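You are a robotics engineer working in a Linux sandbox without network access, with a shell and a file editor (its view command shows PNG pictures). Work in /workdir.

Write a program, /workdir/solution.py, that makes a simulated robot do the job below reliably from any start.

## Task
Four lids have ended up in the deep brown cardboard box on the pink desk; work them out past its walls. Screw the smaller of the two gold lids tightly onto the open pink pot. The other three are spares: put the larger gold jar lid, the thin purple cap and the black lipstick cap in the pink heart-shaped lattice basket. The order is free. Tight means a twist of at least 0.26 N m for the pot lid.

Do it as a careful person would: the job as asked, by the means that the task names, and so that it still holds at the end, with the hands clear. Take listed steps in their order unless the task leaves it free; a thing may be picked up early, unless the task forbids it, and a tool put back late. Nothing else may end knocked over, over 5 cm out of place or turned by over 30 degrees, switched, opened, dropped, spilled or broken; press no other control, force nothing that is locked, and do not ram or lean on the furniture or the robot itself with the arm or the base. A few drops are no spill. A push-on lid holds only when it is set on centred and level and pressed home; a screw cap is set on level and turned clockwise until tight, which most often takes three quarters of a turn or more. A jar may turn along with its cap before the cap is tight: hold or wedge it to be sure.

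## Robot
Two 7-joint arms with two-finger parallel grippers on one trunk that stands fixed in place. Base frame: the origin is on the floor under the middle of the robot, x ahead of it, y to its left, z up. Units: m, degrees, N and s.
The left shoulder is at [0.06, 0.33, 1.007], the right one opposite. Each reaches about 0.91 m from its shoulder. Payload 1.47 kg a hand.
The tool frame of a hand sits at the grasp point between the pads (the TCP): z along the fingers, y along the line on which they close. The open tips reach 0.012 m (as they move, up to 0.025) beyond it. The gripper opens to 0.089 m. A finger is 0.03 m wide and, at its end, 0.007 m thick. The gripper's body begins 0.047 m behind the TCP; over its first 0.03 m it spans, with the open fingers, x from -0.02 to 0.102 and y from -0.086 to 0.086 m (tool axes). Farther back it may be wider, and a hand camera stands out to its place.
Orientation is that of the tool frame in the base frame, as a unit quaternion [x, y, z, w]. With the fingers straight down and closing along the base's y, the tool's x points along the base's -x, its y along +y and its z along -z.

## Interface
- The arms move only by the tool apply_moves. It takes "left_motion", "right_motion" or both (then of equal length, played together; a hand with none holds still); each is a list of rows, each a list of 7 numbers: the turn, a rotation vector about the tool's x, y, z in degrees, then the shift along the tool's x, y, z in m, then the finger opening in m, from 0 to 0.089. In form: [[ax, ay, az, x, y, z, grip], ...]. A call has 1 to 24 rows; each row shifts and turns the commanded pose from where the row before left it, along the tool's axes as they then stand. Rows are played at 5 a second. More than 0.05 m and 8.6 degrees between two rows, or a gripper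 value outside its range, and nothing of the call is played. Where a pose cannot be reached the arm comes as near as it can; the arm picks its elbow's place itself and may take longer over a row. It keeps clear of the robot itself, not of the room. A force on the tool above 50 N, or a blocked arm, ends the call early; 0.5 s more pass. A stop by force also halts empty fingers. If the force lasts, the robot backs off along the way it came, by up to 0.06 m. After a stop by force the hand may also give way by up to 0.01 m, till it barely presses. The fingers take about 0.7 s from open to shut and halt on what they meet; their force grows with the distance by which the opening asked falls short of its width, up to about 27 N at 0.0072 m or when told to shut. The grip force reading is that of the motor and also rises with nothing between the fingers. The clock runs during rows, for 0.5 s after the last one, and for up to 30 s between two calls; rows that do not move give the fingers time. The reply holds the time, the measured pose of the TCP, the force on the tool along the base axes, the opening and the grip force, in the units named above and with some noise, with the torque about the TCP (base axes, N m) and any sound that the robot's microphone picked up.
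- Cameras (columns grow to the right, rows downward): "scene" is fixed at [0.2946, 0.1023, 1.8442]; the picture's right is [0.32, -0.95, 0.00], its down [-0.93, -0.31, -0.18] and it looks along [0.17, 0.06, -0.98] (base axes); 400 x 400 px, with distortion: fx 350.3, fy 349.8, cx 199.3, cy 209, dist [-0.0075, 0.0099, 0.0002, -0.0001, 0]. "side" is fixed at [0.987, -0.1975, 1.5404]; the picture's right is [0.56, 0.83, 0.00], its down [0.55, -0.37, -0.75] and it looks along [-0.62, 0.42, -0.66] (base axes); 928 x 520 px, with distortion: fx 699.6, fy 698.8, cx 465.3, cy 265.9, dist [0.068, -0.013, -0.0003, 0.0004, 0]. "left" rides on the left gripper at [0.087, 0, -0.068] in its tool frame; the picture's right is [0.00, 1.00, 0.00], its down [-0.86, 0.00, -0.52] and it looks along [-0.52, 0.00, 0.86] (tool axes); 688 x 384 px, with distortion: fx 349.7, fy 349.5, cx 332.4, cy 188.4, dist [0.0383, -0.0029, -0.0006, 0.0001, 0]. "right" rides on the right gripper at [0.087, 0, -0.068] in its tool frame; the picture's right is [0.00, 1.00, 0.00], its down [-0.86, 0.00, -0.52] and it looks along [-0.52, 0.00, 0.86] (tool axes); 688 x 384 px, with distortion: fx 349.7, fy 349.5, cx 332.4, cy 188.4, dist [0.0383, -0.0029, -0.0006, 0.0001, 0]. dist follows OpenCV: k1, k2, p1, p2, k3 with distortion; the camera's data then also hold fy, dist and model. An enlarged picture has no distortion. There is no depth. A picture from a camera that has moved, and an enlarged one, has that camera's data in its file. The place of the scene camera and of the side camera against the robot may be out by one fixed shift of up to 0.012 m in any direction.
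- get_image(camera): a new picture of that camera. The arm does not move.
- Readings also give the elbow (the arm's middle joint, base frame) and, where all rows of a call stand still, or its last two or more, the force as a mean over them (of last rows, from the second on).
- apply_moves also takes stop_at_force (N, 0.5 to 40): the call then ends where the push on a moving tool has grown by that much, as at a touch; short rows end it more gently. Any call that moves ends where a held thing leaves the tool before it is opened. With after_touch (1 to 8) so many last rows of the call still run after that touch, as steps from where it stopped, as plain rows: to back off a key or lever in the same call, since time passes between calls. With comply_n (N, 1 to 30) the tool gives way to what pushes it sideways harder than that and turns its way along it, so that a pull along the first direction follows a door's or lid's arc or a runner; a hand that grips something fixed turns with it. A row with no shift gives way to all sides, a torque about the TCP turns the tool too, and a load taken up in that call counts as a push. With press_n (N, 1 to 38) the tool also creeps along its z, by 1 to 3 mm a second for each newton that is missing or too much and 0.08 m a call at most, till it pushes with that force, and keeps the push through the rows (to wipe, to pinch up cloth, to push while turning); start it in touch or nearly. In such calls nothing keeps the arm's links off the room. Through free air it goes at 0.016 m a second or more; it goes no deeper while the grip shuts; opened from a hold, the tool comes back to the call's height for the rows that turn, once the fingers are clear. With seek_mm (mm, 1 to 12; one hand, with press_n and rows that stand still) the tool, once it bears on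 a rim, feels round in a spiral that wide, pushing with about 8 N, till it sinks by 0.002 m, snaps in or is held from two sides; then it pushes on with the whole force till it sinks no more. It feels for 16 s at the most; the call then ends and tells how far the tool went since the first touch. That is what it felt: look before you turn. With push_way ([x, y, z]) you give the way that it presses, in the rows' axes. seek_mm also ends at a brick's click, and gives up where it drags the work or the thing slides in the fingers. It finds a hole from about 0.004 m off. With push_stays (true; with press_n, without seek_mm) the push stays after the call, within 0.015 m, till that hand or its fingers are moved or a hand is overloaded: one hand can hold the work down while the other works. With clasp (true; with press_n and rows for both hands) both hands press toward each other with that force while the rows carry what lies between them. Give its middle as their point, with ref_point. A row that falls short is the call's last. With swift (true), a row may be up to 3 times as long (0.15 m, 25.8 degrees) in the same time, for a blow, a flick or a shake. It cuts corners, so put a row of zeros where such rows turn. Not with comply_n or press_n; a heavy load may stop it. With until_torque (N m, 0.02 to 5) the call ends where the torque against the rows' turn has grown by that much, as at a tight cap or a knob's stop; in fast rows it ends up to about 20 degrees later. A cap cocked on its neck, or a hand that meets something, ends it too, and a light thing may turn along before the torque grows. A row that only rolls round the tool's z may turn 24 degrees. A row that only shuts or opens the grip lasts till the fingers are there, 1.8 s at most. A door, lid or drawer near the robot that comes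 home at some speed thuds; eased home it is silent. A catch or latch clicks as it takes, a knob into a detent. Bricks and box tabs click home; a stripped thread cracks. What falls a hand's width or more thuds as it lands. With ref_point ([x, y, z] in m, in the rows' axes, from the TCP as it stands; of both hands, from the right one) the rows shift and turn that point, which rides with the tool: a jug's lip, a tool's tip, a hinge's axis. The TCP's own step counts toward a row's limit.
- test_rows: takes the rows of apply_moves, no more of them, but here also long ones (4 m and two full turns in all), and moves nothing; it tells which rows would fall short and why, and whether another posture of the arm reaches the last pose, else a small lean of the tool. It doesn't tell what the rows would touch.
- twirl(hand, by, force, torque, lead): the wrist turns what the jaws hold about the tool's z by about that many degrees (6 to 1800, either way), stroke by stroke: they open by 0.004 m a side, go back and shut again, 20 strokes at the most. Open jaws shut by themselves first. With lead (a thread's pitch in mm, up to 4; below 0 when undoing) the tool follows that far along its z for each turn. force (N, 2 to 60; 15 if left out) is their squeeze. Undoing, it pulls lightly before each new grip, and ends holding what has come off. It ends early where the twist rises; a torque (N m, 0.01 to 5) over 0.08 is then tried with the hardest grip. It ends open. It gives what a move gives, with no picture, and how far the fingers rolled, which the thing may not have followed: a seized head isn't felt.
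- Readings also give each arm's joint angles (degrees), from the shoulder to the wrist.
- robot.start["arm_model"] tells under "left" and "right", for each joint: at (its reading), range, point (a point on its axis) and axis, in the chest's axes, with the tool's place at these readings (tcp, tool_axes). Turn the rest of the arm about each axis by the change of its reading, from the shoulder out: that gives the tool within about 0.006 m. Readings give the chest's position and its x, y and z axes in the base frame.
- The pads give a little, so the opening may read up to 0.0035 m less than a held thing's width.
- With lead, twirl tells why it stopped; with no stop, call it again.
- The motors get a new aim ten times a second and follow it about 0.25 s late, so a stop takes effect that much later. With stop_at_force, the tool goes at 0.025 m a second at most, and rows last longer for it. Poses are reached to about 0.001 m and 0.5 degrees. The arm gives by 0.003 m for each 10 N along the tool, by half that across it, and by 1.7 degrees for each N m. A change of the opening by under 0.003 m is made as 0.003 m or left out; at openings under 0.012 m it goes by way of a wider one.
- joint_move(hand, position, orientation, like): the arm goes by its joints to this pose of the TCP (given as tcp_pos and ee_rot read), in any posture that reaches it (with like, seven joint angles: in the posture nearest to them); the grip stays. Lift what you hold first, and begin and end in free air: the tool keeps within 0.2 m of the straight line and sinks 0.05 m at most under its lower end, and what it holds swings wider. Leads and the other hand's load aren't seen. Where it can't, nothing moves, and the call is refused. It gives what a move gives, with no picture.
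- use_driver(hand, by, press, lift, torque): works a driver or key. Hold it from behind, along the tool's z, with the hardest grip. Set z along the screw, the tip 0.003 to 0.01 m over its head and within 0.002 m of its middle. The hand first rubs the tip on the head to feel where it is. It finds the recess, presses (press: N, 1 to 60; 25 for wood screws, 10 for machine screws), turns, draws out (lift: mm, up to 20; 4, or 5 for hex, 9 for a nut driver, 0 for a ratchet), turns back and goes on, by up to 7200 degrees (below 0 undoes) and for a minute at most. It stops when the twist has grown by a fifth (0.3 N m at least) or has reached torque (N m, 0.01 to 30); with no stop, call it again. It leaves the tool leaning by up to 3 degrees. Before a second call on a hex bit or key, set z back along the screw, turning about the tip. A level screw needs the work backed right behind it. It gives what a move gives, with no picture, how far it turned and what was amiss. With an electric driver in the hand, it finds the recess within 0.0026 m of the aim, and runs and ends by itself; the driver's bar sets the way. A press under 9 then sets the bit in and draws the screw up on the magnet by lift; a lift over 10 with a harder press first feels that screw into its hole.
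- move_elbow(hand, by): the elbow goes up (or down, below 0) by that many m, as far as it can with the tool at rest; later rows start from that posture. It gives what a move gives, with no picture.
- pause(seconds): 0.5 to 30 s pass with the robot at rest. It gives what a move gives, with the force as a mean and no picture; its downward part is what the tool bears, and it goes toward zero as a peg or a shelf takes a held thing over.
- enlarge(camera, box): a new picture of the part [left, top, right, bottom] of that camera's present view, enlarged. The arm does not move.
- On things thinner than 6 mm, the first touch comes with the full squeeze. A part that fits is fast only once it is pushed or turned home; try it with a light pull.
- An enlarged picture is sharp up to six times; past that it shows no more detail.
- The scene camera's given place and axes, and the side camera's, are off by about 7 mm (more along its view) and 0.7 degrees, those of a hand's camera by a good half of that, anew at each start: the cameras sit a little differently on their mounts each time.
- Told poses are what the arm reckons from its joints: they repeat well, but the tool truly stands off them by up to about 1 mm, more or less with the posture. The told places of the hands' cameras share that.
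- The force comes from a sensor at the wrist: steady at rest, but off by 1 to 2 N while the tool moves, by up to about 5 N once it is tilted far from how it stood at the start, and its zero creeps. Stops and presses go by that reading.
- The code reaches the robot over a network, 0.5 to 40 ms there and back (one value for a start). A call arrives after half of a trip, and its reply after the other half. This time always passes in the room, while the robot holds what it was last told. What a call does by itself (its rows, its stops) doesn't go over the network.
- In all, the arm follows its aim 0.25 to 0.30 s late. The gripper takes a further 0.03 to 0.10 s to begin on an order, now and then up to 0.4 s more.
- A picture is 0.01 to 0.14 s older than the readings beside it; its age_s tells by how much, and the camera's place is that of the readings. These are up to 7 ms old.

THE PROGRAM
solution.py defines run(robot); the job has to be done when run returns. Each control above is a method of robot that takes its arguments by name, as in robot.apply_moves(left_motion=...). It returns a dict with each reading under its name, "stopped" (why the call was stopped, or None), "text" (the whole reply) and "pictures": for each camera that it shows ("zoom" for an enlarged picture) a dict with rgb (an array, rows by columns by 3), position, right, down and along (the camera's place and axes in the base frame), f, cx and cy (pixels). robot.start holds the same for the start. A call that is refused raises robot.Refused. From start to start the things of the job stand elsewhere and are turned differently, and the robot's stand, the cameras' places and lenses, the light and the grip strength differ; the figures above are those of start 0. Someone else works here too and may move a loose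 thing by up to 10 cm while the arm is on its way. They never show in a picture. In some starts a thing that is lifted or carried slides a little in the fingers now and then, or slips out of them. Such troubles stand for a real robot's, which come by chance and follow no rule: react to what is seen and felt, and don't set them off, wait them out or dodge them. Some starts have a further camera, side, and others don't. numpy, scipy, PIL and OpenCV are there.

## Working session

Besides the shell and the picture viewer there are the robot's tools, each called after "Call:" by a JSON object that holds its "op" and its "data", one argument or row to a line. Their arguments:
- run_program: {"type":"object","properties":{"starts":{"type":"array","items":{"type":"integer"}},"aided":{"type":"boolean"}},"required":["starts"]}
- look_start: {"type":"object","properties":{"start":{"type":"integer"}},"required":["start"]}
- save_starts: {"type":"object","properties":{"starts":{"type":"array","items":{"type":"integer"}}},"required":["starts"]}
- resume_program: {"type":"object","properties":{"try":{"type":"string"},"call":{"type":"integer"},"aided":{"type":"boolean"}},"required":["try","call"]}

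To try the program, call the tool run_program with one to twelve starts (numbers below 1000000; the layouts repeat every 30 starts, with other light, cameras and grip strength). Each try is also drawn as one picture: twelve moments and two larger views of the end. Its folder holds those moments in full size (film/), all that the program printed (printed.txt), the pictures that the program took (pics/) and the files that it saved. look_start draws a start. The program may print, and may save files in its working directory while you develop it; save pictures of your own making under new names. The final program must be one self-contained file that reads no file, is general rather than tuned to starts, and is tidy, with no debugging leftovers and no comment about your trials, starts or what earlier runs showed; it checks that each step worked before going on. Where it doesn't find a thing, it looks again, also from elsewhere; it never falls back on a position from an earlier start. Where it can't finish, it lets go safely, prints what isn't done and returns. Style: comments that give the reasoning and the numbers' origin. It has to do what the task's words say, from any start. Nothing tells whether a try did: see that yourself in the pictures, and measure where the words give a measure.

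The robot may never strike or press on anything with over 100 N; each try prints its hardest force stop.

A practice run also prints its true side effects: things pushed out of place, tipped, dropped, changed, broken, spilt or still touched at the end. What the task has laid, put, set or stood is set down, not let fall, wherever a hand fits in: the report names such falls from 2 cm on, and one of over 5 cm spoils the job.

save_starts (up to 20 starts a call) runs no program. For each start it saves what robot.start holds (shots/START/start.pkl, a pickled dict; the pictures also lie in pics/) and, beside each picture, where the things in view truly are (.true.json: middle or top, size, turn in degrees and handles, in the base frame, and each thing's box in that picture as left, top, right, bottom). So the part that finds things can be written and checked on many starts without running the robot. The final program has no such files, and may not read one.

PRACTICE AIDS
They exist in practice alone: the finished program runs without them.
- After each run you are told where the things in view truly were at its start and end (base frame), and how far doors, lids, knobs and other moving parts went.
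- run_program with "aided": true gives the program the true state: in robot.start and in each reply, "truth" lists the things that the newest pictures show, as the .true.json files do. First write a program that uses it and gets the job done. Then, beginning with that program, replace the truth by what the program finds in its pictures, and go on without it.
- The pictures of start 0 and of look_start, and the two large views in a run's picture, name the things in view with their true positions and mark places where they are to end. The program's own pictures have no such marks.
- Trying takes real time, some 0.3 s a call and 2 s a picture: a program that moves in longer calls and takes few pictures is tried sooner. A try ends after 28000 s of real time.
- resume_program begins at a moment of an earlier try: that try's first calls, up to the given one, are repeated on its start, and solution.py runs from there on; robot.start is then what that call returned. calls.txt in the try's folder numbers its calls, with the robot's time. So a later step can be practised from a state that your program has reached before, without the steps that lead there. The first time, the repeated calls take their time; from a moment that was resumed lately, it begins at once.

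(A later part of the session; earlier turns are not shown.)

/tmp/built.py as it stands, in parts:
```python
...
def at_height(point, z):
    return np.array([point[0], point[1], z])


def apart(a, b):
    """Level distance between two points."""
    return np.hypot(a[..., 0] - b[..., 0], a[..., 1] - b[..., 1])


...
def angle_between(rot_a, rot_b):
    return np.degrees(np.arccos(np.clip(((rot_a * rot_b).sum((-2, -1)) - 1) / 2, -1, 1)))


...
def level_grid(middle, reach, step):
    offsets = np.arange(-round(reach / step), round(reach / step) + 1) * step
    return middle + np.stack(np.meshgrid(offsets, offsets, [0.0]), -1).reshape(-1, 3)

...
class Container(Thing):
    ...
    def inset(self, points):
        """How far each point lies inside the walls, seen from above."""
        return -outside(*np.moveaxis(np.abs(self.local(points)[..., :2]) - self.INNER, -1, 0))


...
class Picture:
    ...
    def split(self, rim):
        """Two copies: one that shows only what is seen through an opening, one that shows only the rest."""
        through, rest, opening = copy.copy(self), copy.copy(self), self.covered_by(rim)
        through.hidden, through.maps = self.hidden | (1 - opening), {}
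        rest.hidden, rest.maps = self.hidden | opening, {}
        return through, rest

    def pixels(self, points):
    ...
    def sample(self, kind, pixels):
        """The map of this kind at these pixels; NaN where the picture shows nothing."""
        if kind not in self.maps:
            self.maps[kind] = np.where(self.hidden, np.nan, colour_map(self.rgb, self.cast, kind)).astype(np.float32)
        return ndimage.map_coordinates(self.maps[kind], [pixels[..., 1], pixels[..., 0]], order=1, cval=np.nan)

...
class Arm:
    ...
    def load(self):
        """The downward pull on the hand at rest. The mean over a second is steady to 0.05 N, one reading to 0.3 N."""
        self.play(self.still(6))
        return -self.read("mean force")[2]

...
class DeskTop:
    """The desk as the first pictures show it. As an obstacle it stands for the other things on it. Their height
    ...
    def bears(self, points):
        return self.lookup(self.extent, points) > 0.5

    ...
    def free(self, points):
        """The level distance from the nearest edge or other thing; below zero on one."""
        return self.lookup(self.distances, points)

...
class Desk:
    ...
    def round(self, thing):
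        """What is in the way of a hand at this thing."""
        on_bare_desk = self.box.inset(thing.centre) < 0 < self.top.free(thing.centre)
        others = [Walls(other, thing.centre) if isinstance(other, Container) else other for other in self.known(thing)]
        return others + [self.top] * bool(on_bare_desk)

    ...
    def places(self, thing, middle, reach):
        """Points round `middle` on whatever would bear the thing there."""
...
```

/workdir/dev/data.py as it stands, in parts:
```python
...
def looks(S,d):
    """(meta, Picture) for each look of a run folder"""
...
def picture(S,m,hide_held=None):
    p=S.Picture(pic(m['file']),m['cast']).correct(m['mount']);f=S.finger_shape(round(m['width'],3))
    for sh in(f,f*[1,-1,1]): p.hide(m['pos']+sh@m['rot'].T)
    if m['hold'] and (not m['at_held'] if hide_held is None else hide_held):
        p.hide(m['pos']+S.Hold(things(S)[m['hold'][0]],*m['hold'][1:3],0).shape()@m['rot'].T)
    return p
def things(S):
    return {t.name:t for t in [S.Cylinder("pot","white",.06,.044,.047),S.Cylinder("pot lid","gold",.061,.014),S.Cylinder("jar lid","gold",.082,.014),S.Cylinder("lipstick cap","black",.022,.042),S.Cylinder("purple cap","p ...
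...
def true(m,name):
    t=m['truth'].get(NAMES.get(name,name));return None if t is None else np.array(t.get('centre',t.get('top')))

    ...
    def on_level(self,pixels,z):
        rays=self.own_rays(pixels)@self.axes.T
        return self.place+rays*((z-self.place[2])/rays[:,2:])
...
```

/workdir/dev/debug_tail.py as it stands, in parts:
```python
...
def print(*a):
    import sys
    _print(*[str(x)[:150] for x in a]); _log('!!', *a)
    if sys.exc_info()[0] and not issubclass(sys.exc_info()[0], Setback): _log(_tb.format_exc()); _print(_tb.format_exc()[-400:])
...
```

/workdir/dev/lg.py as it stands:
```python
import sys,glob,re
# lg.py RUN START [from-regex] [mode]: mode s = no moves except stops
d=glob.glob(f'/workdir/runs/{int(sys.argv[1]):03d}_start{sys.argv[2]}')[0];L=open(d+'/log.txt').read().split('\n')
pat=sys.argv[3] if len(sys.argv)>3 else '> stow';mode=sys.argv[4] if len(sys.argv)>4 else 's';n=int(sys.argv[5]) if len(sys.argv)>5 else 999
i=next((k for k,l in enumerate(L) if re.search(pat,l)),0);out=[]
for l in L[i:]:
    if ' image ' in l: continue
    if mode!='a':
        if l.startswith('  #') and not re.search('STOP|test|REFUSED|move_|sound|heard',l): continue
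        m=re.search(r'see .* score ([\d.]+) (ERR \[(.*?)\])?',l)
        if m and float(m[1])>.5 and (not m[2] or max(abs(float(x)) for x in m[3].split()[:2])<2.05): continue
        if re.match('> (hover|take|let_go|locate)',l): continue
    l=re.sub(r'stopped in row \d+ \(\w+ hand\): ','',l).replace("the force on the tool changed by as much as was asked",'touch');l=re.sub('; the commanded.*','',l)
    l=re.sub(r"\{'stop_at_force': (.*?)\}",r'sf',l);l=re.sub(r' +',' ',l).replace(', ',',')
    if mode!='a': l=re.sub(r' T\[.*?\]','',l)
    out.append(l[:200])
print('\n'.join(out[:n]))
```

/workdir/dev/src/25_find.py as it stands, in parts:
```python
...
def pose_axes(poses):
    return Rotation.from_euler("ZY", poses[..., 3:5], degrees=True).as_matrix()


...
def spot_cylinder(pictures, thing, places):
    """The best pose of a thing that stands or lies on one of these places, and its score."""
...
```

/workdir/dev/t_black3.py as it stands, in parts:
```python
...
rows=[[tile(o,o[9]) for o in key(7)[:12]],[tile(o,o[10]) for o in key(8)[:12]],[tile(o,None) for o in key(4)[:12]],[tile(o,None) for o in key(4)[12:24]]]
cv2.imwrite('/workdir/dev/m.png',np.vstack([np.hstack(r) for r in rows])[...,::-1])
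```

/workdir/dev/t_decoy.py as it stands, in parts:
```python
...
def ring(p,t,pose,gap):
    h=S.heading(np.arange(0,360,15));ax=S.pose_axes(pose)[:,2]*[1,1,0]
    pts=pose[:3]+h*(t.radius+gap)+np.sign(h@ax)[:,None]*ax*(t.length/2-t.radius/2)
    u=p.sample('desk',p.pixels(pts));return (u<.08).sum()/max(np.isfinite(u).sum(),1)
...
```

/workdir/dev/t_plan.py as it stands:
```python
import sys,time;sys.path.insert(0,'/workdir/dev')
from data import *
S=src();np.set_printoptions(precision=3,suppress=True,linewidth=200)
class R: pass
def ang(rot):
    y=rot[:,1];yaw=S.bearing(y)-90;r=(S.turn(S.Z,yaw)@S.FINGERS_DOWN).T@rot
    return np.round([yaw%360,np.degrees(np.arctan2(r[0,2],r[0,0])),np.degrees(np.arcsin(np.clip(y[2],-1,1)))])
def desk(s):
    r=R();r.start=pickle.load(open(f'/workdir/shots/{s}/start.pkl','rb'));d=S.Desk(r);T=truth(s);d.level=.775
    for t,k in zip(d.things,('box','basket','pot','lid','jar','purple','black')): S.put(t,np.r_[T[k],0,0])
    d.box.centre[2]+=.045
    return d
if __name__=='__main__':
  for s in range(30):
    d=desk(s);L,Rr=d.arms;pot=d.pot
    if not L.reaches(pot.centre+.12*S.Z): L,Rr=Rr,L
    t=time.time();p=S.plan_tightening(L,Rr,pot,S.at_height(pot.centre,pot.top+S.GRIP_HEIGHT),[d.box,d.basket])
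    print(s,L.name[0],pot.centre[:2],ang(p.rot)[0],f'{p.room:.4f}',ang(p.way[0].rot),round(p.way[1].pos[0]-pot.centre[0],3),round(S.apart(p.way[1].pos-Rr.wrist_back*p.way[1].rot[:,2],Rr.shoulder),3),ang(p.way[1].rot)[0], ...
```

```bash
cd /workdir; sed -n 240,520p runs/031_start65/log.txt > /tmp/part.txt; mkdir -p runs/999_start1; cp /tmp/part.txt runs/999_start1/log.txt; python3 dev/lg.py 999 1 'stow  lipstick' s 130 | cut -c1-190
```

```text
> stow lipstick cap
> pick left lipstick cap 
 plan_grasp [ 0.5859 -0.0814 0.8305] [153. 0. 0.] room 0.0120 w0.022 [0. 0. 0.]
 plan_grasp [ 0.5859 -0.0814 0.8305] [153. 0. 0.] room 0.0120 w0.022 [0. 0. 0.]
 plan_stowing [0.7206 0.32 0.848 ] [345. -0. -0.] room 0.0030 w0.0 None
 #136 t246.9 apply l n24 p[0.6137,0.0076,0.9529] a[196. -0. -0.] F[0.3,-0.1,-0.2] w0.0 g21.2 J7 41.9 e[0.24 0.21 1.21] H[ 75.1 23. 131.3]/90/0 STOP the held thing left the tool
!! put the lipstick cap in the basket: the lipstick cap slipped out of the fingers
> make_safe 
> stow lipstick cap
 see lipstick cap [ 0.6956 0.0121 0.7895 88.875 90. ] score 0.69 ERR [ 3.6 6.1 -0.5] tilt 90 yaw -11.0
> pick left lipstick cap 
 plan_grasp [0.702 0.0119 0.8057] [179. 3. 0.] room -0.0283 w0.042 [-0. 0. 0.]
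 plan_grasp [ 0.6351 -0.0113 0.8065] [89. 0. 0.] room 0.0001 w0.022 [-0.06 0.0012 0. ]
> slide left lipstick cap 
 plan_grasp [ 0.6351 -0.0113 0.8065] [89. 0. 0.] room 0.0001 w0.022 [-0.06 0.0012 0. ]
 plan_roll [0.6813 0.0087 0.8229] [186. 17. -24.] room 0.0030 w0.0 [-0.0261 0.0005 -0.0036]
 see lipstick cap [ 0.6906 0.0071 0.7895 88.875 90. ] score -0.00 ERR [-1.4 1.1 -0.5] tilt 90 yaw -11.0
 see lipstick cap [ 0.6976 -0.0079 0.7995 0. 0. ] score 0.44 ERR [ 5.6 -13.9 9.5] tilt 90 yaw -11.0
 see lipstick cap [ 0.7472 -0.0636 0.7855 98.625 90. ] score 0.23 ERR [ 55.2 -69.6 -4.5] tilt 90 yaw -11.0
 see lipstick cap [ 0.6956 0.0136 0.7895 93.625 90. ] score 0.68 ERR [ 3.6 7.6 -0.5] tilt 90 yaw -11.0
 see lipstick cap [ 0.6953 0.0063 0.7895 84.375 90. ] score 0.66 ERR [ 3.3 0.3 -0.5] tilt 90 yaw -11.0
 plan_grasp [0.6357 0.0096 0.8065] [94. 0. 0.] room 0.0001 w0.022 [-0.0599 -0.0038 0. ]
 plan_roll [0.6814 0.0093 0.8227] [192. 20. -23.] room 0.0030 w0.0 [-0.0286 -0.0018 -0.0046]
 see lipstick cap [ 0.6935 0.0102 0.7895 93.625 90. ] score 0.00 ERR [ 1.5 4.2 -0.5] tilt 90 yaw -11.0
 see lipstick cap [ 0.6969 -0.0067 0.7995 0. 0. ] score 0.53 ERR [ 4.9 -12.7 9.5] tilt 90 yaw -11.0
 #155 t297.2 apply l n12 sf p[0.6813,0.0091,0.822] a[191. 20. -23.] F[-0.4,1.0,1.2] w0.0 g22.4 J7 48.0 e[0.27 0.14 1.1 ] STOP touch
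 see lipstick cap [ 0.6773 0.011 0.7895 93.375 90. ] score 0.62 ERR [-1.7 3. -0.5] tilt 90 yaw 169.0
 see lipstick cap [ 0.6786 -0.0016 0.7995 0. 0. ] score 0.64 ERR [-0.4 -9.6 9.5] tilt 90 yaw 169.0
 plan_grasp [0.6773 0.011 0.8065] [93. 0. 0.] room -0.0232 w0.022 [-0. -0. 0.]
 plan_grasp [ 0.6232 -0.0035 0.8065] [93. 0. 0.] room 0.0120 w0.022 [-0.0547 -0.0032 0. ]
> slide left lipstick cap 
 plan_grasp [ 0.6232 -0.0035 0.8065] [93. 0. 0.] room 0.0120 w0.022 [-0.0547 -0.0032 0. ]
 plan_roll [0.6745 0.0053 0.8257] [186. 8. -15.] room 0.0037 w0.0 [-0.0397 -0.0023 -0.0028]
 see lipstick cap [ 0.6871 -0.0025 0.7995 0. 0. ] score 0.69 ERR [ 8.1 -10.5 9.5] tilt 90 yaw 169.0
 #168 t335.4 apply l n12 sf p[0.6743,0.0037,0.8247] a[186. 9. -15.] F[0.2,0.7,0.4] w0.0 g23.0 J7 38.6 e[0.28 0.16 1.11] STOP touch
 see lipstick cap [ 0.6605 0.0112 0.7895 89.375 90. ] score 0.64 ERR [-0.5 4.2 -0.5] tilt 90 yaw 169.0
 see lipstick cap [ 0.6606 0.0112 0.7895 89.25 90. ] score 0.64 ERR [-0.4 4.2 -0.5] tilt 90 yaw 169.0
 plan_grasp [0.6604 0.001 0.8078] [89. 5. 0.] room -0.0160 w0.022 [-0. 0. 0.]
 plan_grasp [ 0.6237 -0.002 0.8065] [89. 0. 0.] room 0.0120 w0.022 [-0.0367 0.0004 0. ]
> slide left lipstick cap 
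 plan_grasp [ 0.6237 -0.002 0.8065] [89. 0. 0.] room 0.0120 w0.022 [-0.0367 0.0004 0. ]
 plan_roll [0.6604 0.01 0.8258] [180. 3. -16.] room 0.0030 w0.0 [-0.04 0.0004 -0.0012]
 see lipstick cap [ 0.6628 0.0105 0.7895 92.875 90. ] score 0.47 ERR [ 1.8 3.5 -0.5] tilt 90 yaw 169.0
 see lipstick cap [ 0.662 -0.0019 0.7895 98.625 90. ] score 0.57 ERR [ 1. -8.9 -0.5] tilt 90 yaw 169.0
 see lipstick cap [ 0.6603 0.0022 0.7895 78.875 90. ] score 0.59 ERR [-0.7 -4.8 -0.5] tilt 90 yaw 169.0
 see lipstick cap [ 0.6611 -0.0034 0.7995 0. 0. ] score 0.68 ERR [ 0.1 -10.4 9.5] tilt 90 yaw 169.0
 plan_grasp [ 0.6353 -0.0108 0.8305] [71. -0. 0.] room 0.0120 w0.022 [-0.0258 -0.0074 -0. ]
 plan_roll [ 0.6611 -0.0013 0.8403] [90. -0. -0.] room 0.0120 w0.0 [-0.0192 -0.0255 -0. ]
 see lipstick cap [ 0.6617 -0.0126 0.7995 0. 0. ] score 0.00 ERR [ 0.7 -19.6 9.5] tilt 90 yaw 169.0
 see lipstick cap [ 0.6617 -0.0126 0.7995 0. 0. ] score 0.46 ERR [ 0.7 -19.6 9.5] tilt 90 yaw 169.0
 see lipstick cap [ 0.7877 -0.0548 0.7855 111. 90. ] score 0.19 ERR [126.7 -61.8 -4.5] tilt 90 yaw 169.0
 see lipstick cap [ 0.6611 -0.0036 0.7995 0. 0. ] score 0.67 ERR [ 0.1 -10.6 9.5] tilt 90 yaw 169.0
 see lipstick cap [ 0.6588 0.0093 0.7895 89.625 90. ] score 0.71 ERR [-2.2 2.3 -0.5] tilt 90 yaw 169.0
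 plan_grasp [ 0.638 -0.017 0.8305] [118. -0. 0.] room 0.0120 w0.022 [-0.0231 -0.0134 -0. ]
 plan_roll [ 0.6612 -0.0015 0.8401] [90. 0. -0.] room 0.0120 w0.0 [-0.0173 -0.0301 0. ]
 see lipstick cap [ 0.6621 -0.0126 0.7995 0. 0. ] score 0.00 ERR [ 1.1 -19.6 9.5] tilt 90 yaw 169.0
 see lipstick cap [ 0.662 -0.0126 0.7995 0. 0. ] score 0.45 ERR [ 1. -19.6 9.5] tilt 90 yaw 169.0
 see lipstick cap [ 0.787 -0.0524 0.7855 104.25 90. ] score 0.17 ERR [126. -59.4 -4.5] tilt 90 yaw 169.0
!! put the lipstick cap in the basket: the fingertips did not come down on the lipstick cap
> make_safe 
> stow lipstick cap
 see lipstick cap [ 0.6601 -0.0056 0.7995 0. 0. ] score 0.67 ERR [ -0.9 -12.6 9.5] tilt 90 yaw 169.0
 see lipstick cap [ 0.6629 0.0092 0.7895 91.875 90. ] score 0.70 ERR [ 1.9 2.2 -0.5] tilt 90 yaw 169.0
> pick left lipstick cap 
 plan_grasp [ 0.651 -0.0162 0.8296] [229. 18. 0.] room 0.0120 w0.022 [0. 0. 0.]
 plan_grasp [ 0.651 -0.0162 0.8296] [229. 18. 0.] room 0.0120 w0.022 [0. 0. 0.]
 see lipstick cap [0.6651 0.0001 0.7995 0. 0. ] score 0.00 ERR [ 4.1 -6.9 9.5] tilt 90 yaw 169.0
 see lipstick cap [ 0.6601 0.0101 0.7895 91.125 90. ] score 0.67 ERR [-0.9 3.1 -0.5] tilt 90 yaw 169.0
 see lipstick cap [ 0.6586 0.01 0.7895 93.375 90. ] score 0.67 ERR [-2.4 3. -0.5] tilt 90 yaw 169.0
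 see lipstick cap [ 0.6587 0.0101 0.7895 93. 90. ] score 0.67 ERR [-2.3 3.1 -0.5] tilt 90 yaw 169.0
 plan_grasp [0.6575 0.0289 0.8065] [93. 0. 0.] room -0.0138 w0.022 [-0. -0. 0.]
!! put the lipstick cap in the basket: the hand has no room at the lipstick cap
> make_safe 
> stow lipstick cap
 see lipstick cap [ 0.6608 0.0107 0.7895 87.125 90. ] score 0.65 ERR [-0.2 3.7 -0.5] tilt 90 yaw 169.0
 see lipstick cap [ 0.6608 0.0107 0.7895 87.375 90. ] score 0.65 ERR [-0.2 3.7 -0.5] tilt 90 yaw 169.0
> pick left lipstick cap 
 plan_grasp [ 0.6598 -0.0091 0.8079] [267. 5. 0.] room -0.0153 w0.022 [-0. 0. 0.]
 plan_grasp [ 0.6235 -0.0042 0.8065] [87. 0. 0.] room 0.0120 w0.022 [-0.0364 0.0018 0. ]
> slide left lipstick cap 
 plan_grasp [ 0.6235 -0.0042 0.8065] [87. 0. 0.] room 0.0120 w0.022 [-0.0364 0.0018 0. ]
 plan_roll [0.6607 0.0075 0.8258] [178. 3. -16.] room 0.0031 w0.0 [-0.0399 0.002 -0.0011]
 see lipstick cap [ 0.665 0.0089 0.7895 93.375 90. ] score 0.50 ERR [ 4. 1.9 -0.5] tilt 90 yaw 169.0
 see lipstick cap [ 0.6625 -0.0018 0.7895 99.75 90. ] score 0.57 ERR [ 1.5 -8.8 -0.5] tilt 90 yaw 169.0
 see lipstick cap [ 0.6592 0.0092 0.7895 89.25 90. ] score 0.00 ERR [-1.8 2.2 -0.5] tilt 90 yaw 169.0
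 see lipstick cap [ 0.66 0.0091 0.7895 89.625 90. ] score 0.68 ERR [-1. 2.1 -0.5] tilt 90 yaw 169.0
 plan_grasp [ 0.6234 -0.0024 0.8065] [90. -0. 0.] room 0.0120 w0.022 [-0.0366 0.0002 0. ]
 plan_roll [0.6592 0.0049 0.8258] [181. 5. -16.] room 0.0048 w0.0 [-0.0399 0.0003 -0.0015]
 see lipstick cap [ 0.6641 0.0056 0.7895 93.375 90. ] score 0.51 ERR [ 3.1 -1.4 -0.5] tilt 90 yaw 169.0
 see lipstick cap [ 0.6621 -0.0014 0.7895 99. 90. ] score 0.54 ERR [ 1.1 -8.4 -0.5] tilt 90 yaw 169.0
 #219 t461.6 apply l n11 sf p[0.664,0.0013,0.8252] a[181. 5. -16.] F[0.1,0.7,0.7] w0.0 g19.4 J7 34.3 e[0.29 0.16 1.1 ] STOP touch
 plan_grasp [ 0.6424 -0.0152 0.8065] [87. -0. 0.] room -0.0072 w0.022 [-0. 0. 0.]
 plan_grasp [ 0.6232 -0.004 0.8065] [87. 0. 0.] room 0.0120 w0.022 [-0.0197 0.0009 0. ]
> slide left lipstick cap 
 plan_grasp [ 0.6232 -0.004 0.8065] [87. 0. 0.] room 0.0120 w0.022 [-0.0197 0.0009 0. ]
 plan_roll [0.6451 0.0073 0.8258] [177. 0. -16.] room 0.0047 w0.0 [-0.0393 0.0018 -0. ]
 see lipstick cap [ 0.6469 0.0072 0.7895 95.125 90. ] score 0.49 ERR [ 2.9 -0.8 -0.5] tilt 90 yaw -11.0
 see lipstick cap [ 0.6427 0.0022 0.7895 116.625 90. ] score 0.58 ERR [-1.3 -5.8 -0.5] tilt 90 yaw -11.0
 see lipstick cap [ 0.6432 0.0062 0.7895 85.625 90. ] score 0.00 ERR [-0.8 -1.8 -0.5] tilt 90 yaw -11.0
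 plan_grasp [ 0.6232 -0.006 0.8065] [86. 0. 0.] room 0.0120 w0.022 [-0.0189 0.0014 0. ]
 plan_roll [0.644 0.0055 0.8258] [176. 0. -17.] room 0.0051 w0.0 [-0.0378 0.0027 -0. ]
 see lipstick cap [ 0.6491 0.0109 0.7895 89.625 90. ] score 0.46 ERR [ 5.1 2.9 -0.5] tilt 90 yaw -11.0
 see lipstick cap [ 0.645 -0.0014 0.7895 112.5 90. ] score 0.58 ERR [ 1. -9.4 -0.5] tilt 90 yaw -11.0
 #238 t514.0 apply l n12 sf p[0.6445,0.0058,0.8246] a[176. -0. -17.] F[0.3,0.0,0.2] w0.0 g22.8 J7 31.3 e[0.28 0.16 1.11] STOP touch
 plan_grasp [ 0.6225 -0.0022 0.8065] [90. -0. 0.] room 0.0120 w0.022 [-0. 0. 0.]
 plan_grasp [ 0.6225 -0.0022 0.8065] [90. -0. 0.] room 0.0120 w0.022 [-0. 0. 0.]
 see lipstick cap [ 0.6251 0.0074 0.7895 83.875 90. ] score 0.39 ERR [ 2.1 -2.6 -0.5] tilt 90 yaw 169.0
 see lipstick cap [ 0.6163 0.0092 0.7895 75.375 90. ] score 0.44 ERR [-6.7 -0.8 -0.5] tilt 90 yaw 169.0
 see lipstick cap None score 0.00 
 #251 t543.4 apply l n11 sf p[0.6232,-0.0021,0.8024] a[90. 0. 0.] F[-0.1,0.0,0.4] w0.0461 g0.0 J7 -58.4 e[0.28 0.21 1.17] STOP touch
 level +0.0007 -> 0.7752
 #254 t547.9 apply l n6 p[0.6216,-0.0019,0.9155] a[90. -0. 0.] F[0.5,0.1,-0.5] w0.0 g22.8 J7 -58.2 e[0.26 0.22 1.2 ] H[ 13.7 14.2 108.5]/90/90 STOP the held thing left the tool
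!! put the lipstick cap in the basket: the lipstick cap slipped out of the fingers
> make_safe 
> close_pot 
```

```bash
cd /workdir; sed -n 666,868p runs/031_start65/log.txt > runs/999_start1/log.txt; python3 dev/lg.py 999 1 'stow  lipstick' s 130 | cut -c1-190 | awk '/!!/{f++} f>0 || /#/' | head -70; sed -n 760,775p runs/031_start65/log.txt | cut -c1-220; sed -n 775,868p runs/031_start65/log.txt | grep image | tr '\n' ' '
```

```text
 #387 t817.5 apply l n11 sf p[0.5872,-0.0079,0.8248] a[178. -0. -17.] F[0.4,0.5,0.4] w0.0 g21.5 J7 42.1 e[0.26 0.18 1.16] STOP touch
 #400 t856.1 apply l n11 sf p[0.6037,-0.0057,0.8245] a[181. 0. -18.] F[0.3,0.6,0.1] w0.0 g22.8 J7 43.9 e[0.28 0.17 1.14] STOP touch
 #413 t886.1 apply l n11 sf p[0.6176,-0.0051,0.8023] a[90. -0. 0.] F[0.5,0.2,0.2] w0.0464 g0.3 J7 -51.8 e[0.29 0.23 1.17] STOP touch
 #418 t897.6 apply l n24 p[0.6867,0.1965,0.9773] a[263. 3. 4.] F[0.4,-0.1,-0.4] w0.0 g22.5 J7 92.5 e[0.25 0.26 1.23] H[-122.7 -138.1 148.4]/90/87 STOP the held thing left the tool
!! put the lipstick cap in the basket: the lipstick cap slipped out of the fingers
> make_safe 
> stow lipstick cap
 see lipstick cap None score 0.00 
 see lipstick cap [0.8242 0.1558 0.7961 0. 0. ] score 0.39 ERR [298.2 76.8 10.1] tilt 90 yaw -116.0
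 see lipstick cap None score 0.00 
 see lipstick cap [ 0.6044 0.1553 0.7861 88.5 90. ] score 0.53 ERR [78.4 76.3 0.1] tilt 90 yaw -116.0
 see lipstick cap None score 0.00 
 see lipstick cap [ 0.5282 0.0779 0.7861 155.625 90. ] score 0.82 ERR [ 2.2 -1.1 0.1] tilt 90 yaw -116.0
 see lipstick cap [ 0.5549 -0.1962 0.7901 164.625 90. ] score 0.01 ERR [ 28.9 -275.2 4.1] tilt 90 yaw -116.0
 see lipstick cap [0.6896 0.022 0.8001 0. 0. ] score 0.00 ERR [163.6 -57. 14.1] tilt 90 yaw -116.0
 see lipstick cap None score 0.00 
 see lipstick cap [ 0.8552 0.2744 0.7861 24.75 90. ] score 0.59 ERR [329.3 195.4 0.1] tilt 90 yaw -116.0
 see lipstick cap None score 0.00 
 see lipstick cap [ 0.6849 0.2597 0.7901 148.125 90. ] score 0.41 ERR [158.9 180.7 4.1] tilt 90 yaw -116.0
 see lipstick cap None score 0.00 
 see lipstick cap [ 0.5275 0.0768 0.7861 150. 90. ] score 0.82 ERR [ 1.5 -2.2 0.1] tilt 90 yaw -116.0
 see lipstick cap None score 0.00 
 see lipstick cap [ 0.8554 0.285 0.7861 46.125 90. ] score 0.55 ERR [329.4 206. 0.1] tilt 90 yaw -116.0
 see lipstick cap None score 0.00 
 see lipstick cap None score 0.00 
 see box [ 0.6134 -0.0807 0.8201 -0.1875 0. ] score 0.47 ERR [-6.6 1.3 0.1] tilt 0 yaw -90.0
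 see lipstick cap [0.6914 0.0184 0.8001 0. 0. ] score 0.38 ERR [165.4 -60.6 14.1] tilt 90 yaw -116.0
 see lipstick cap [ 0.8859 0.0873 0.7861 6. 90. ] score 0.66 ERR [359.9 8.3 0.1] tilt 90 yaw -116.0
 see lipstick cap [ 0.6319 0.0223 0.7901 124.5 90. ] score 0.01 ERR [105.9 -56.7 4.1] tilt 90 yaw -116.0
 see lipstick cap None score 0.00 
 see lipstick cap [ 0.6319 0.017 0.7901 152.25 90. ] score 0.00 ERR [105.9 -62. 4.1] tilt 90 yaw -116.0
 see lipstick cap [ 0.6366 0.0073 0.7901 33.375 90. ] score 0.00 ERR [110.6 -71.7 4.1] tilt 90 yaw -116.0
 see lipstick cap [ 0.5567 -0.2163 0.7861 121.875 90. ] score 0.27 ERR [ 30.7 -295.3 0.1] tilt 90 yaw -116.0
 see lipstick cap [ 0.5677 -0.1845 0.8001 0. 0. ] score 0.01 ERR [ 41.7 -263.5 14.1] tilt 90 yaw -116.0
 see lipstick cap [ 0.577 -0.2188 0.7861 -0.375 90. ] score 0.43 ERR [ 51. -297.8 0.1] tilt 90 yaw -116.0
 see lipstick cap None score 0.00 
 see lipstick cap [ 0.6892 -0.2126 0.7861 0.75 90. ] score 0.30 ERR [ 163.2 -291.6 0.1] tilt 90 yaw -116.0
 see lipstick cap None score 0.00 
 see lipstick cap [ 0.5576 -0.2248 0.7861 121.875 90. ] score 0.37 ERR [ 31.6 -303.8 0.1] tilt 90 yaw -116.0
!! put the lipstick cap in the basket: the lipstick cap is not to be seen on the desk
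> make_safe 
!! NOT DONE: put the lipstick cap in the basket

  #410 image left
   see lipstick cap [ 0.6177 -0.0049  0.7903 87.875  90.    ] score 0.61 ERR [ 2.7 -2.9  0.3] tilt 90 yaw 177.0
   see lipstick cap [ 0.6177 -0.0049  0.7903 88.125  90.    ] score 0.60 ERR [ 2.7 -2.9  0.3] tilt 90 yaw 177.0
  #411 t878.8 apply l n3  p[0.6153, -0.003, 0.9156] a[90. -0. -0.] F[0.4, -0.1, -0.2] T[-0.02, 0.04, 0.0] w0.0464 g0.1 J7 -53.3 e[0.27 0.24 1.2 ]   
  #412 t883.8 apply l n6 {'stop_at_force': 3.0} p[0.6189, -0.0046, 0.8144] a[90. -0. -0.] F[0.3, -0.1, -0.3] T[-0.02, 0.02, 0.0] w0.0464 g0.1 J7 -52.0 e[0.29 0.23 1.17]   
  #413 t886.1 apply l n11 {'stop_at_force': 3.0} p[0.6176, -0.0051, 0.8023] a[90. -0.  0.] F[0.5, 0.2, 0.2] T[-0.07, 0.08, 0.0] w0.0464 g0.3 J7 -51.8 e[0.29 0.23 1.17]  STOP stopped in row 9 (left hand): the force on the
   level -0.0001 -> 0.7751
  #414 t887.2 apply l n3  p[0.6177, -0.0042, 0.8069] a[89.  0.  0.] F[0.4, 0.0, -0.3] T[-0.03, 0.05, 0.0] w0.0464 g0.2 J7 -52.7 e[0.29 0.23 1.17]   
> take  left lipstick cap 
  #415 t888.8 apply l n3  p[0.6177, -0.0042, 0.8068] a[89.  0.  0.] F[0.5, 0.0, -0.3] T[-0.04, 0.06, 0.01] w0.0215 g27.6 J7 -52.7 e[0.29 0.23 1.17]   
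  #416 t890.5 apply l n6  p[0.617, -0.0049, 0.9161] a[89.  0.  0.] F[0.3, 0.2, -0.5] T[-0.06, 0.02, 0.0] w0.0215 g28.2 J7 -53.9 e[0.27 0.24 1.2 ] H[-4.6  0.  -0.6]/87/90  
> hover  left basket 
    plan_stowing [0.7213 0.2928 0.8252] [346.  -4.   6.] room 0.0030 w0.0 None
  #418 t897.6 apply l n24  p[0.6867, 0.1965, 0.9773] a[263.   3.   4.] F[0.4, -0.1, -0.4] T[-0.02, 0.04, 0.0] w0.0 g22.5 J7 92.5 e[0.25 0.26 1.23] H[-122.7 -138.1  148.4]/90/87 STOP stopped in row 24 (left hand): the hel
!! put the lipstick cap in the basket: the lipstick cap slipped out of the fingers
> make_safe 
  #423 image left   #426 image left   #429 image left   #434 image right   #437 image right   #442 image left   #445 image left   #448 image left   #451 image left   #454 image left   #457 image left   #462 image right   #465 image right   #468 image right   #471 image right   #474 image right   #477 image right   #480 image right   #483 image right 
```

```bash
cd /workdir; rm -r runs/999_start1; cat dev/t_decoy.py; ls dev
```

```text
import sys,time;sys.path.insert(0,'/workdir/dev')
from t_plan import *
from multiprocessing import Pool
import functools
def ring(p,t,pose,gap):
    h=S.heading(np.arange(0,360,15));ax=S.pose_axes(pose)[:,2]*[1,1,0]
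    pts=pose[:3]+h*(t.radius+gap)+np.sign(h@ax)[:,None]*ax*(t.length/2-t.radius/2)
    u=p.sample('desk',p.pixels(pts));return (u<.08).sum()/max(np.isfinite(u).sum(),1)
def one(dd):
    s=int(dd.split('start')[-1]);L=looks(S,dd);d=desk(s%30);later={m['arm']:m for m in L};out=[]
    first=[m for m in L if not np.any(m['mount'])];rest=[m for m in L if np.any(m['mount']) and m['file']]
    views=[picture(S,dict(m,mount=later[m['arm']]['mount'],cast=later[m['arm']]['cast'])) for m in first]
    d.box.centre,d.box.axes=rest[0]['things']['box'];d.level=rest[0]['level']
    for t in d.things[1:]: t.centre=t.axes=None
    d.top=S.DeskTop(views,d.box);outs=[v.split(d.box.rim())[1] for v in views];seen=[]
    for m in rest:
        if m['hold'] or m['pos'][2]<.98: continue
        if any(np.linalg.norm(m['pos']-a)<.01 and S.angle_between(m['rot'],b)<5 and c==str(true(m,'lipstick cap')) for a,b,c in seen): continue
        seen.append((m['pos'],m['rot'],str(true(m,'lipstick cap'))))
        p=picture(S,m);d.level=m['level'];d.lid_on_pot=m['lid_on_pot']
        for t in d.things: t.centre,t.axes=m['things'][t.name]
        mid=p.on_level([p.middle],d.level)[0];t=d.caps[1];t.axes=None;c=true(m,t.name);_,r=p.split(d.box.rim())
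        pl=d.places(t,mid,.3);pl=pl[(d.box.inset(pl)<0)&d.top.bears(pl)&(S.apart(pl,p.place)<.6*(p.place[2]-d.level))]
        pl=pl[~np.array(d.in_basket(pl))] if d.basket.axes is not None else pl
        for k in range(3):
            if not len(pl): break
            pose,score=S.spot_cylinder([r],t,pl)
            if score<.45: break
            pl=pl[S.apart(pl,pose)>.035]
            spine=pose[:3]+np.outer([-.3,0,.3],S.pose_axes(pose)[:,2]*t.length)
            old=np.array([S.thing_score([v],t,pose[None],.003)[0] for v in outs]);oc=np.array([v.sample('desk',v.pixels(spine)) for v in outs])
            shown=np.isfinite(oc).all(1)
            out.append(dict(run=dd[-11:],n=m['n'],score=score,pose=pose,err=99 if c is None else np.linalg.norm(pose[:3]-c)*1e3,free=float(d.top.free(pose[:3])),old=old[shown],oldc=(oc[shown]<.08).mean() if shown.any() else -1,
                  r8=ring(r,t,pose,.008),r14=ring(r,t,pose,.014),slope=np.degrees(np.arctan2(S.apart(p.place,pose),p.place[2]-pose[2]))))
    return out
if __name__=='__main__':
    D=[d for a in sys.argv[1:] for d in sorted(glob.glob('/workdir/runs/'+a))]
    with Pool(2) as P: R=sum(P.map(one,D,1),[])
    pickle.dump(R,open('/tmp/decoy.pkl','wb'))
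E.pkl
E2.pkl
build.py
collect_tail.py
data.py
debug_tail.py
ed.py
geo.py
lg.py
lib0.py
m.png
m15.png
m25.png
m_left.png
m_right.png
m_scene.png
m_side.png
mk.py
mkset.py
mont.py
pm.py
redo.py
sm.sh
src
summ.py
t1.py
t_b3.py
t_b4.py
t_basket.py
t_basket2.py
t_black.py
t_black2.py
t_black3.py
t_box.py
t_cal.py
t_decoy.py
t_fine.py
t_flow.py
t_gold.py
t_gold2.py
t_lying.py
t_map.py
t_mount.py
t_plan.py
t_see.py
t_std.py
t_things.py
tw.py
vis.py
x.py
```

```bash
cd /workdir; cat > dev/t_decoy2.py <<'E'
import sys,time;sys.path.insert(0,'/workdir/dev')
from t_plan import *
from multiprocessing import Pool
def counts(top,pts):
    u=np.array([p.sample('desk',p.pixels(pts)) for p in top.pictures]);return (u<.08).sum(0),(u>=.08).sum(0)
def ray(pts,eye,level):
    h=np.arange(0,.13,.01)[:,None,None];return pts+(eye-pts)*h/(eye[2]-pts[:,2:])
def one(dd):
    s=int(dd.split('start')[-1]);L=looks(S,dd);d=desk(s%30);later={m['arm']:m for m in L};out=[]
    first=[m for m in L if not np.any(m['mount'])];rest=[m for m in L if np.any(m['mount']) and m['file']]
    views=[picture(S,dict(m,mount=later[m['arm']]['mount'],cast=later[m['arm']]['cast'])) for m in first]
    d.box.centre,d.box.axes=rest[0]['things']['box'];d.level=rest[0]['level']
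    for t in d.things[1:]: t.centre=t.axes=None
    d.top=S.DeskTop(views,d.box);seen=[]
    g=S.level_grid(S.at_height(d.box.centre,d.level+.011),.4,.01);g=g[(d.top.free(g)>.015)&(d.box.inset(g)<-.02)&(S.apart(g,d.box.centre+[0,.15,0])<.3)]
    cov=dict(old=counts(d.top,g),ray=counts(d.top,ray(g,g.mean(0)*0+np.array([0,0,1e3]),d.level)),g=g-d.box.centre)
    for m in rest:
        if m['hold'] or m['pos'][2]<.98: continue
        if any(np.linalg.norm(m['pos']-a)<.01 and S.angle_between(m['rot'],b)<5 and c==str(true(m,'lipstick cap')) for a,b,c in seen): continue
        seen.append((m['pos'],m['rot'],str(true(m,'lipstick cap'))))
        p=picture(S,m);d.level=m['level'];d.lid_on_pot=m['lid_on_pot']
        for t in d.things: t.centre,t.axes=m['things'][t.name]
        mid=p.on_level([p.middle],d.level)[0];t=d.caps[1];t.axes=None;c=true(m,t.name);_,r=p.split(d.box.rim())
        pl=d.places(t,mid,.3);pl=pl[(d.box.inset(pl)<0)&d.top.bears(pl)&(S.apart(pl,p.place)<.6*(p.place[2]-d.level))]
        pl=pl[S.apart(pl,d.box.centre+[.093,.367,0])>.08]
        for k in range(3):
            if not len(pl): break
            pose,score=S.spot_cylinder([r],t,pl)
            if score<.5: break
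            pl=pl[S.apart(pl,pose)>.035]
            spine=pose[:3]+np.outer([-.3,0,.3],S.pose_axes(pose)[:,2]*t.length)
            out.append(dict(run=dd[-11:],n=m['n'],score=score,pose=pose,rel=pose[:3]-d.box.centre,err=99 if c is None else np.linalg.norm(pose[:3]-c)*1e3,old=counts(d.top,spine),ray=counts(d.top,ray(spine,p.place,d.level))))
    return out,cov
if __name__=='__main__':
    D=[d for a in sys.argv[1:] for d in sorted(glob.glob('/workdir/runs/'+a)) if os.path.exists(d+'/looks.pkl')]
    with Pool(2) as P: R=P.map(one,D,1)
    pickle.dump(R,open('/tmp/decoy2.pkl','wb'))
E
sed -i 's/spot_basket(\[\(\w*\)\]/spot_basket(\1/' dev/t_plan.py; time OMP_NUM_THREADS=1 python3 dev/t_decoy2.py '031_*' '028_start3*' '028_start4*' '026_*' '025_*'
cat > /tmp/e.py <<'E'
import pickle,numpy as np
np.set_printoptions(precision=2,suppress=True,linewidth=200)
R=pickle.load(open('/tmp/decoy2.pkl','rb'));C=[c for o,_ in R for c in o if c['score']>=.6]
T=[c for c in C if c['err']<15];F=[c for c in C if c['err']>=15];print(len(T),len(F))
rules={'old':('old',lambda y,n:(y>=3)&(n==0)),
 'ray1':('ray',lambda y,n:y>=1),'ray2':('ray',lambda y,n:y>=2),'ray3':('ray',lambda y,n:y>=3),
 'rayhalf':('ray',lambda y,n:(y>=2)&(y>=n)),'maj':('old',lambda y,n:(y>=3)&(y>=3*n)),'maj2':('old',lambda y,n:(y>=2)&(y>=2*n))}
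for k,(w,f) in rules.items():
    cov=[f(*c[w]).reshape(-1,len(c['g'])).all(0).mean() for _,c in R]
    bad=[c for c in F if f(*c[w]).all()]
    print(k,'true',sum(f(*c[w]).all() for c in T),'false',len(bad),'cover',np.percentile(cov,[0,50,100]),[(c['run'],c['n'],round(c['score'],2),c['rel'][:2]) for c in bad[:4]])
E
python3 /tmp/e.py
```

```text
18 215
old true 7 false 1 cover [0.66 0.71 0.78] [('028_start47', 71, np.float64(0.73), array([-0.05,  0.21]))]
ray1 true 17 false 66 cover [0.59 0.65 0.68] [('031_start61', 74, np.float64(0.62), array([-0.03,  0.21])), ('031_start61', 260, np.float64(0.67), array([-0.07,  0.21])), ('031_start61', 260, np.float64(0.61), array([-0.05,  0.21])), ('031_start61', 297, np.float64(0.7), array([-0.1 ,  0.21]))]
ray2 true 13 false 59 cover [0.42 0.46 0.51] [('031_start61', 74, np.float64(0.62), array([-0.03,  0.21])), ('031_start61', 260, np.float64(0.67), array([-0.07,  0.21])), ('031_start61', 260, np.float64(0.61), array([-0.05,  0.21])), ('031_start61', 297, np.float64(0.7), array([-0.1 ,  0.21]))]
ray3 true 9 false 44 cover [0.31 0.36 0.4 ] [('031_start61', 74, np.float64(0.62), array([-0.03,  0.21])), ('031_start61', 260, np.float64(0.67), array([-0.07,  0.21])), ('031_start61', 260, np.float64(0.61), array([-0.05,  0.21])), ('031_start65', 65, np.float64(0.67), array([-0.05,  0.21]))]
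rayhalf true 9 false 15 cover [0.37 0.39 0.44] [('031_start61', 74, np.float64(0.62), array([-0.03,  0.21])), ('031_start61', 260, np.float64(0.67), array([-0.07,  0.21])), ('031_start61', 260, np.float64(0.61), array([-0.05,  0.21])), ('031_start65', 65, np.float64(0.67), array([-0.05,  0.21]))]
maj true 8 false 9 cover [0.79 0.83 0.87] [('031_start61', 260, np.float64(0.67), array([-0.07,  0.21])), ('031_start61', 260, np.float64(0.61), array([-0.05,  0.21])), ('031_start65', 143, np.float64(0.71), array([-0.04,  0.21])), ('031_start65', 245, np.float64(0.61), array([-0.04,  0.21]))]
maj2 true 16 false 32 cover [0.88 0.91 0.95] [('031_start61', 260, np.float64(0.67), array([-0.07,  0.21])), ('031_start61', 260, np.float64(0.61), array([-0.05,  0.21])), ('031_start61', 345, np.float64(0.6), array([0.19, 0.34])), ('031_start65', 143, np.float64(0.71), array([-0.04,  0.21]))]
real	4m22.387s
user	7m28.356s
sys	0m17.376s
```

```bash
cd /workdir; cat > dev/t_decoy3.py <<'E'
import sys,time;sys.path.insert(0,'/workdir/dev')
from t_plan import *
from t_decoy import ring
from multiprocessing import Pool
R=pickle.load(open('/tmp/decoy2.pkl','rb'))
def samples(top,pts): return {k:np.array([p.sample(k,p.pixels(pts)) for p in top.pictures]) for k in('desk','hueless','black')}
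def one(i):
    C=[c for c in R[i][0] if c['score']>=.55]
    if not C: return [],None
    dd=glob.glob('/workdir/runs/*'+C[0]['run'])[0]
    s=int(dd.split('start')[-1]);L=looks(S,dd);d=desk(s%30);later={m['arm']:m for m in L}
    first=[m for m in L if not np.any(m['mount'])];rest=[m for m in L if np.any(m['mount']) and m['file']]
    views=[picture(S,dict(m,mount=later[m['arm']]['mount'],cast=later[m['arm']]['cast'])) for m in first]
    d.box.centre,d.box.axes=rest[0]['things']['box'];d.top=S.DeskTop(views,d.box);t=d.caps[1]
    for c in C:
        pose=c['pose'];p=picture(S,next(m for m in L if m['n']==c['n']))
        c['S']=samples(d.top,pose[:3]+np.outer([-.3,0,.3],S.pose_axes(pose)[:,2]*t.length))
        c['r']=[ring(p,t,pose,g) for g in(.005,.008,.014)]
    g=R[i][1]['g']
    return C,samples(d.top,g+d.box.centre)
with Pool(2) as P: out=P.map(one,range(len(R)),1)
pickle.dump(out,open('/tmp/decoy3.pkl','wb'))
E
OMP_NUM_THREADS=1 python3 dev/t_decoy3.py; cat > /tmp/e.py <<'E'
import pickle,numpy as np
np.set_printoptions(precision=2,suppress=True,linewidth=200)
R=[r for r in pickle.load(open('/tmp/decoy3.pkl','rb')) if r[1]];C=[c for o,_ in R for c in o if c['score']>=.6]
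T=[c for c in C if c['err']<15];F=[c for c in C if c['err']>=15];print(len(T),len(F))
for c in T: print(c['run'],c['n'],round(c['score'],2),c['rel'][:2],np.array(c['r']),c['old'],(c['S']['hueless']<.5).sum(0))
print('false score',np.percentile([c['score'] for c in F],[50,90,99,100]),'ring',np.percentile([c['r'] for c in F],[50,90,99,100],axis=0).T)
y=lambda s:(s['desk']<.08).sum(0);n=lambda s:(s['desk']>=.08).sum(0);dk=lambda s,t=.5:(s['hueless']<t).sum(0)
rules={'old':lambda s:(y(s)>=3)&(n(s)==0),'nodark':lambda s:(y(s)>=2)&(dk(s)==0),'nodark+maj':lambda s:(y(s)>=2)&(dk(s)==0)&(y(s)>=n(s)),'maj2':lambda s:(y(s)>=2)&(y(s)>=2*n(s)),'maj1':lambda s:(y(s)>=2)&(y(s)>=n(s))}
for k,f in rules.items():
  for rr in(0,.8):
    ok=lambda c:f(c['S']).all() and c['r'][1]>=rr
    bad=[c for c in F if ok(c)]
    print(k,rr,'true',sum(map(ok,T)),'false',len(bad),'cover',np.percentile([f(g).mean() for _,g in R],[0,50]),[(c['run'][-7:],c['n'],float(round(c['score'],2)),c['rel'][:2].round(2).tolist(),float(round(c['r'][1],2))) for c in bad[:3]])
E
python3 /tmp/e.py
```

```text
multiprocessing.pool.RemoteTraceback: 
"""
Traceback (most recent call last):
  File "/workdir/dev/t_decoy3.py", line 10, in one
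    dd=glob.glob('/workdir/runs/*'+C[0]['run'])[0]
       ~~~~~~~~~~~~~~~~~~~~~~~~~~~~~~~~~~~~~~~~^^^
IndexError: list index out of range
"""

The above exception was the direct cause of the following exception:

Traceback (most recent call last):
  File "/workdir/dev/t_decoy3.py", line 21, in <module>
    with Pool(2) as P: out=P.map(one,range(len(R)),1)
                           ~~~~~^^^^^^^^^^^^^^^^^^^^^
IndexError: list index out of range
Traceback (most recent call last):
  File "/tmp/e.py", line 3, in <module>
    R=[r for r in pickle.load(open('/tmp/decoy3.pkl','rb')) if r[1]];C=[c for o,_ in R for c in o if c['score']>=.6]
                              ~~~~^^^^^^^^^^^^^^^^^^^^^^^^
FileNotFoundError: [Errno 2] No such file or directory: '/tmp/decoy3.pkl'
```

```bash
cd /workdir; sed -i "s#glob.glob('/workdir/runs/\*'+C\[0\]\['run'\])#glob.glob('/workdir/runs/*'+C[0]['run'].lstrip('/'))#" dev/t_decoy3.py; OMP_NUM_THREADS=1 python3 dev/t_decoy3.py; python3 /tmp/e.py
```

```text
18 215
031_start65 429 0.82 [-0.09  0.16] [1. 1. 1.] (array([5, 5, 7]), array([0, 3, 0])) [3 3 4]
031_start65 434 0.86 [-0.09  0.16] [0.71 0.71 0.71] (array([5, 5, 7]), array([0, 2, 0])) [3 3 5]
031_start65 437 0.85 [-0.09  0.16] [1. 1. 1.] (array([5, 5, 7]), array([0, 2, 0])) [3 3 5]
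031_start65 448 0.82 [-0.09  0.16] [1. 1. 1.] (array([5, 5, 7]), array([0, 2, 0])) [3 3 4]
031_start65 454 0.77 [-0.09  0.16] [1. 1. 1.] (array([5, 5, 7]), array([0, 2, 0])) [3 3 5]
031_start65 457 0.81 [-0.09  0.16] [1. 1. 1.] (array([5, 5, 7]), array([0, 2, 0])) [3 3 5]
031_start65 465 0.88 [-0.09  0.16] [1. 1. 1.] (array([5, 5, 7]), array([0, 2, 0])) [3 3 5]
031_start65 468 0.7 [-0.1   0.16] [0.71 0.71 0.58] (array([5, 5, 7]), array([0, 2, 0])) [3 3 4]
031_start65 471 0.85 [-0.09  0.16] [1. 1. 1.] (array([5, 5, 7]), array([0, 2, 0])) [3 3 5]
031_start70 190 0.92 [-0.16  0.13] [1. 1. 1.] (array([7, 6, 5]), array([0, 0, 0])) [6 6 5]
/026_start7 194 0.69 [-0.11  0.2 ] [0.71 0.79 0.85] (array([8, 4, 2]), array([0, 4, 7])) [7 8 8]
/026_start7 212 0.76 [-0.11  0.19] [0.71 0.67 0.62] (array([8, 8, 8]), array([0, 0, 0])) [7 7 7]
/026_start7 215 0.84 [-0.11  0.19] [0.79 0.67 0.67] (array([8, 8, 8]), array([0, 0, 0])) [7 7 7]
/026_start7 228 0.86 [-0.11  0.18] [1. 1. 1.] (array([8, 7, 7]), array([0, 1, 1])) [8 6 6]
/025_start2 282 0.95 [0.02 0.2 ] [1. 1. 1.] (array([8, 8, 8]), array([0, 0, 0])) [1 2 3]
/025_start7 225 0.7 [0.02 0.27] [0.71 0.71 0.79] (array([8, 7, 8]), array([0, 0, 0])) [2 1 1]
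/025_start7 231 0.65 [0.02 0.26] [0.92 0.83 0.75] (array([8, 7, 8]), array([0, 0, 0])) [2 1 1]
/025_start7 237 0.64 [0.02 0.26] [1. 1. 1.] (array([8, 7, 7]), array([0, 0, 0])) [2 1 0]
false score [0.66 0.76 0.84 0.86] ring [[0.58 0.81 1.   1.  ]
 [0.62 0.8  1.   1.  ]
 [0.62 0.83 1.   1.  ]]
old 0 true 7 false 1 cover [0.67 0.72] [('start47', 71, 0.73, [-0.05, 0.21], 1.0)]
old 0.8 true 4 false 1 cover [0.67 0.72] [('start47', 71, 0.73, [-0.05, 0.21], 1.0)]
nodark 0 true 0 false 18 cover [0.01 0.17] [('start44', 53, 0.69, [0.23, 0.22], 0.62), ('start44', 142, 0.68, [0.22, 0.21], 0.62), ('start49', 53, 0.68, [0.23, 0.22], 0.62)]
nodark 0.8 true 0 false 0 cover [0.01 0.17] []
nodark+maj 0 true 0 false 18 cover [0.01 0.17] [('start44', 53, 0.69, [0.23, 0.22], 0.62), ('start44', 142, 0.68, [0.22, 0.21], 0.62), ('start49', 53, 0.68, [0.23, 0.22], 0.62)]
nodark+maj 0.8 true 0 false 0 cover [0.01 0.17] []
maj2 0 true 16 false 32 cover [0.88 0.91] [('start61', 260, 0.67, [-0.07, 0.21], 0.79), ('start61', 260, 0.61, [-0.05, 0.21], 0.81), ('start61', 345, 0.6, [0.19, 0.34], 0.46)]
maj2 0.8 true 11 false 5 cover [0.88 0.91] [('start61', 260, 0.61, [-0.05, 0.21], 0.81), ('start65', 143, 0.71, [-0.04, 0.21], 1.0), ('start31', 61, 0.72, [-0.06, 0.21], 1.0)]
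maj1 0 true 17 false 64 cover [0.91 0.95] [('start61', 74, 0.62, [-0.03, 0.21], 0.8), ('start61', 260, 0.67, [-0.07, 0.21], 0.79), ('start61', 260, 0.61, [-0.05, 0.21], 0.81)]
maj1 0.8 true 12 false 12 cover [0.91 0.95] [('start61', 74, 0.62, [-0.03, 0.21], 0.8), ('start61', 260, 0.61, [-0.05, 0.21], 0.81), ('start65', 65, 0.67, [-0.05, 0.21], 1.0)]
```

```bash
cd /workdir; cat > /tmp/v.py <<'E'
import sys;sys.path.insert(0,'/workdir/dev')
from t_plan import *
R=[r for r in pickle.load(open('/tmp/decoy3.pkl','rb')) if r[1]];C=[c for o,_ in R for c in o if c['score']>=.6]
y=lambda s:(s['desk']<.08).sum(0);n=lambda s:(s['desk']>=.08).sum(0)
F=sorted([c for c in C if c['err']>=15 and ((y(c['S'])>=2)&(y(c['S'])>=n(c['S']))).all()],key=lambda c:-c['score'])
T=[c for c in C if c['err']<15]
ims=[]
for c in F[:18]+T[::3]:
    dd=glob.glob('/workdir/runs/*'+c['run'].lstrip('/'))[0];m=next(m for m in looks(S,dd) if m['n']==c['n']);p=picture(S,m)
    u=p.pixels(c['pose'][:3]);im=cv2.getRectSubPix(p.rgb[:,:,::-1].copy(),(100,100),tuple(map(float,u)));im=cv2.resize(im,(250,250),interpolation=cv2.INTER_CUBIC)
    sp=c['pose'][:3]+np.outer([-.3,0,.3],S.pose_axes(c['pose'])[:,2]*.042)
    cv2.putText(im,f"{c['score']:.2f} b{np.nanmean(p.sample('black',p.pixels(sp))):.2f} o{np.nanmin(c['S']['black'].mean(1)):.2f}",(3,18),0,.6,(0,255,0),2);ims.append(im)
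cv2.imwrite('dev/m.png',np.vstack([np.hstack(ims[k:k+6]) for k in range(0,24,6)]))
E
python3 /tmp/v.py
```

```text
(no output)
```

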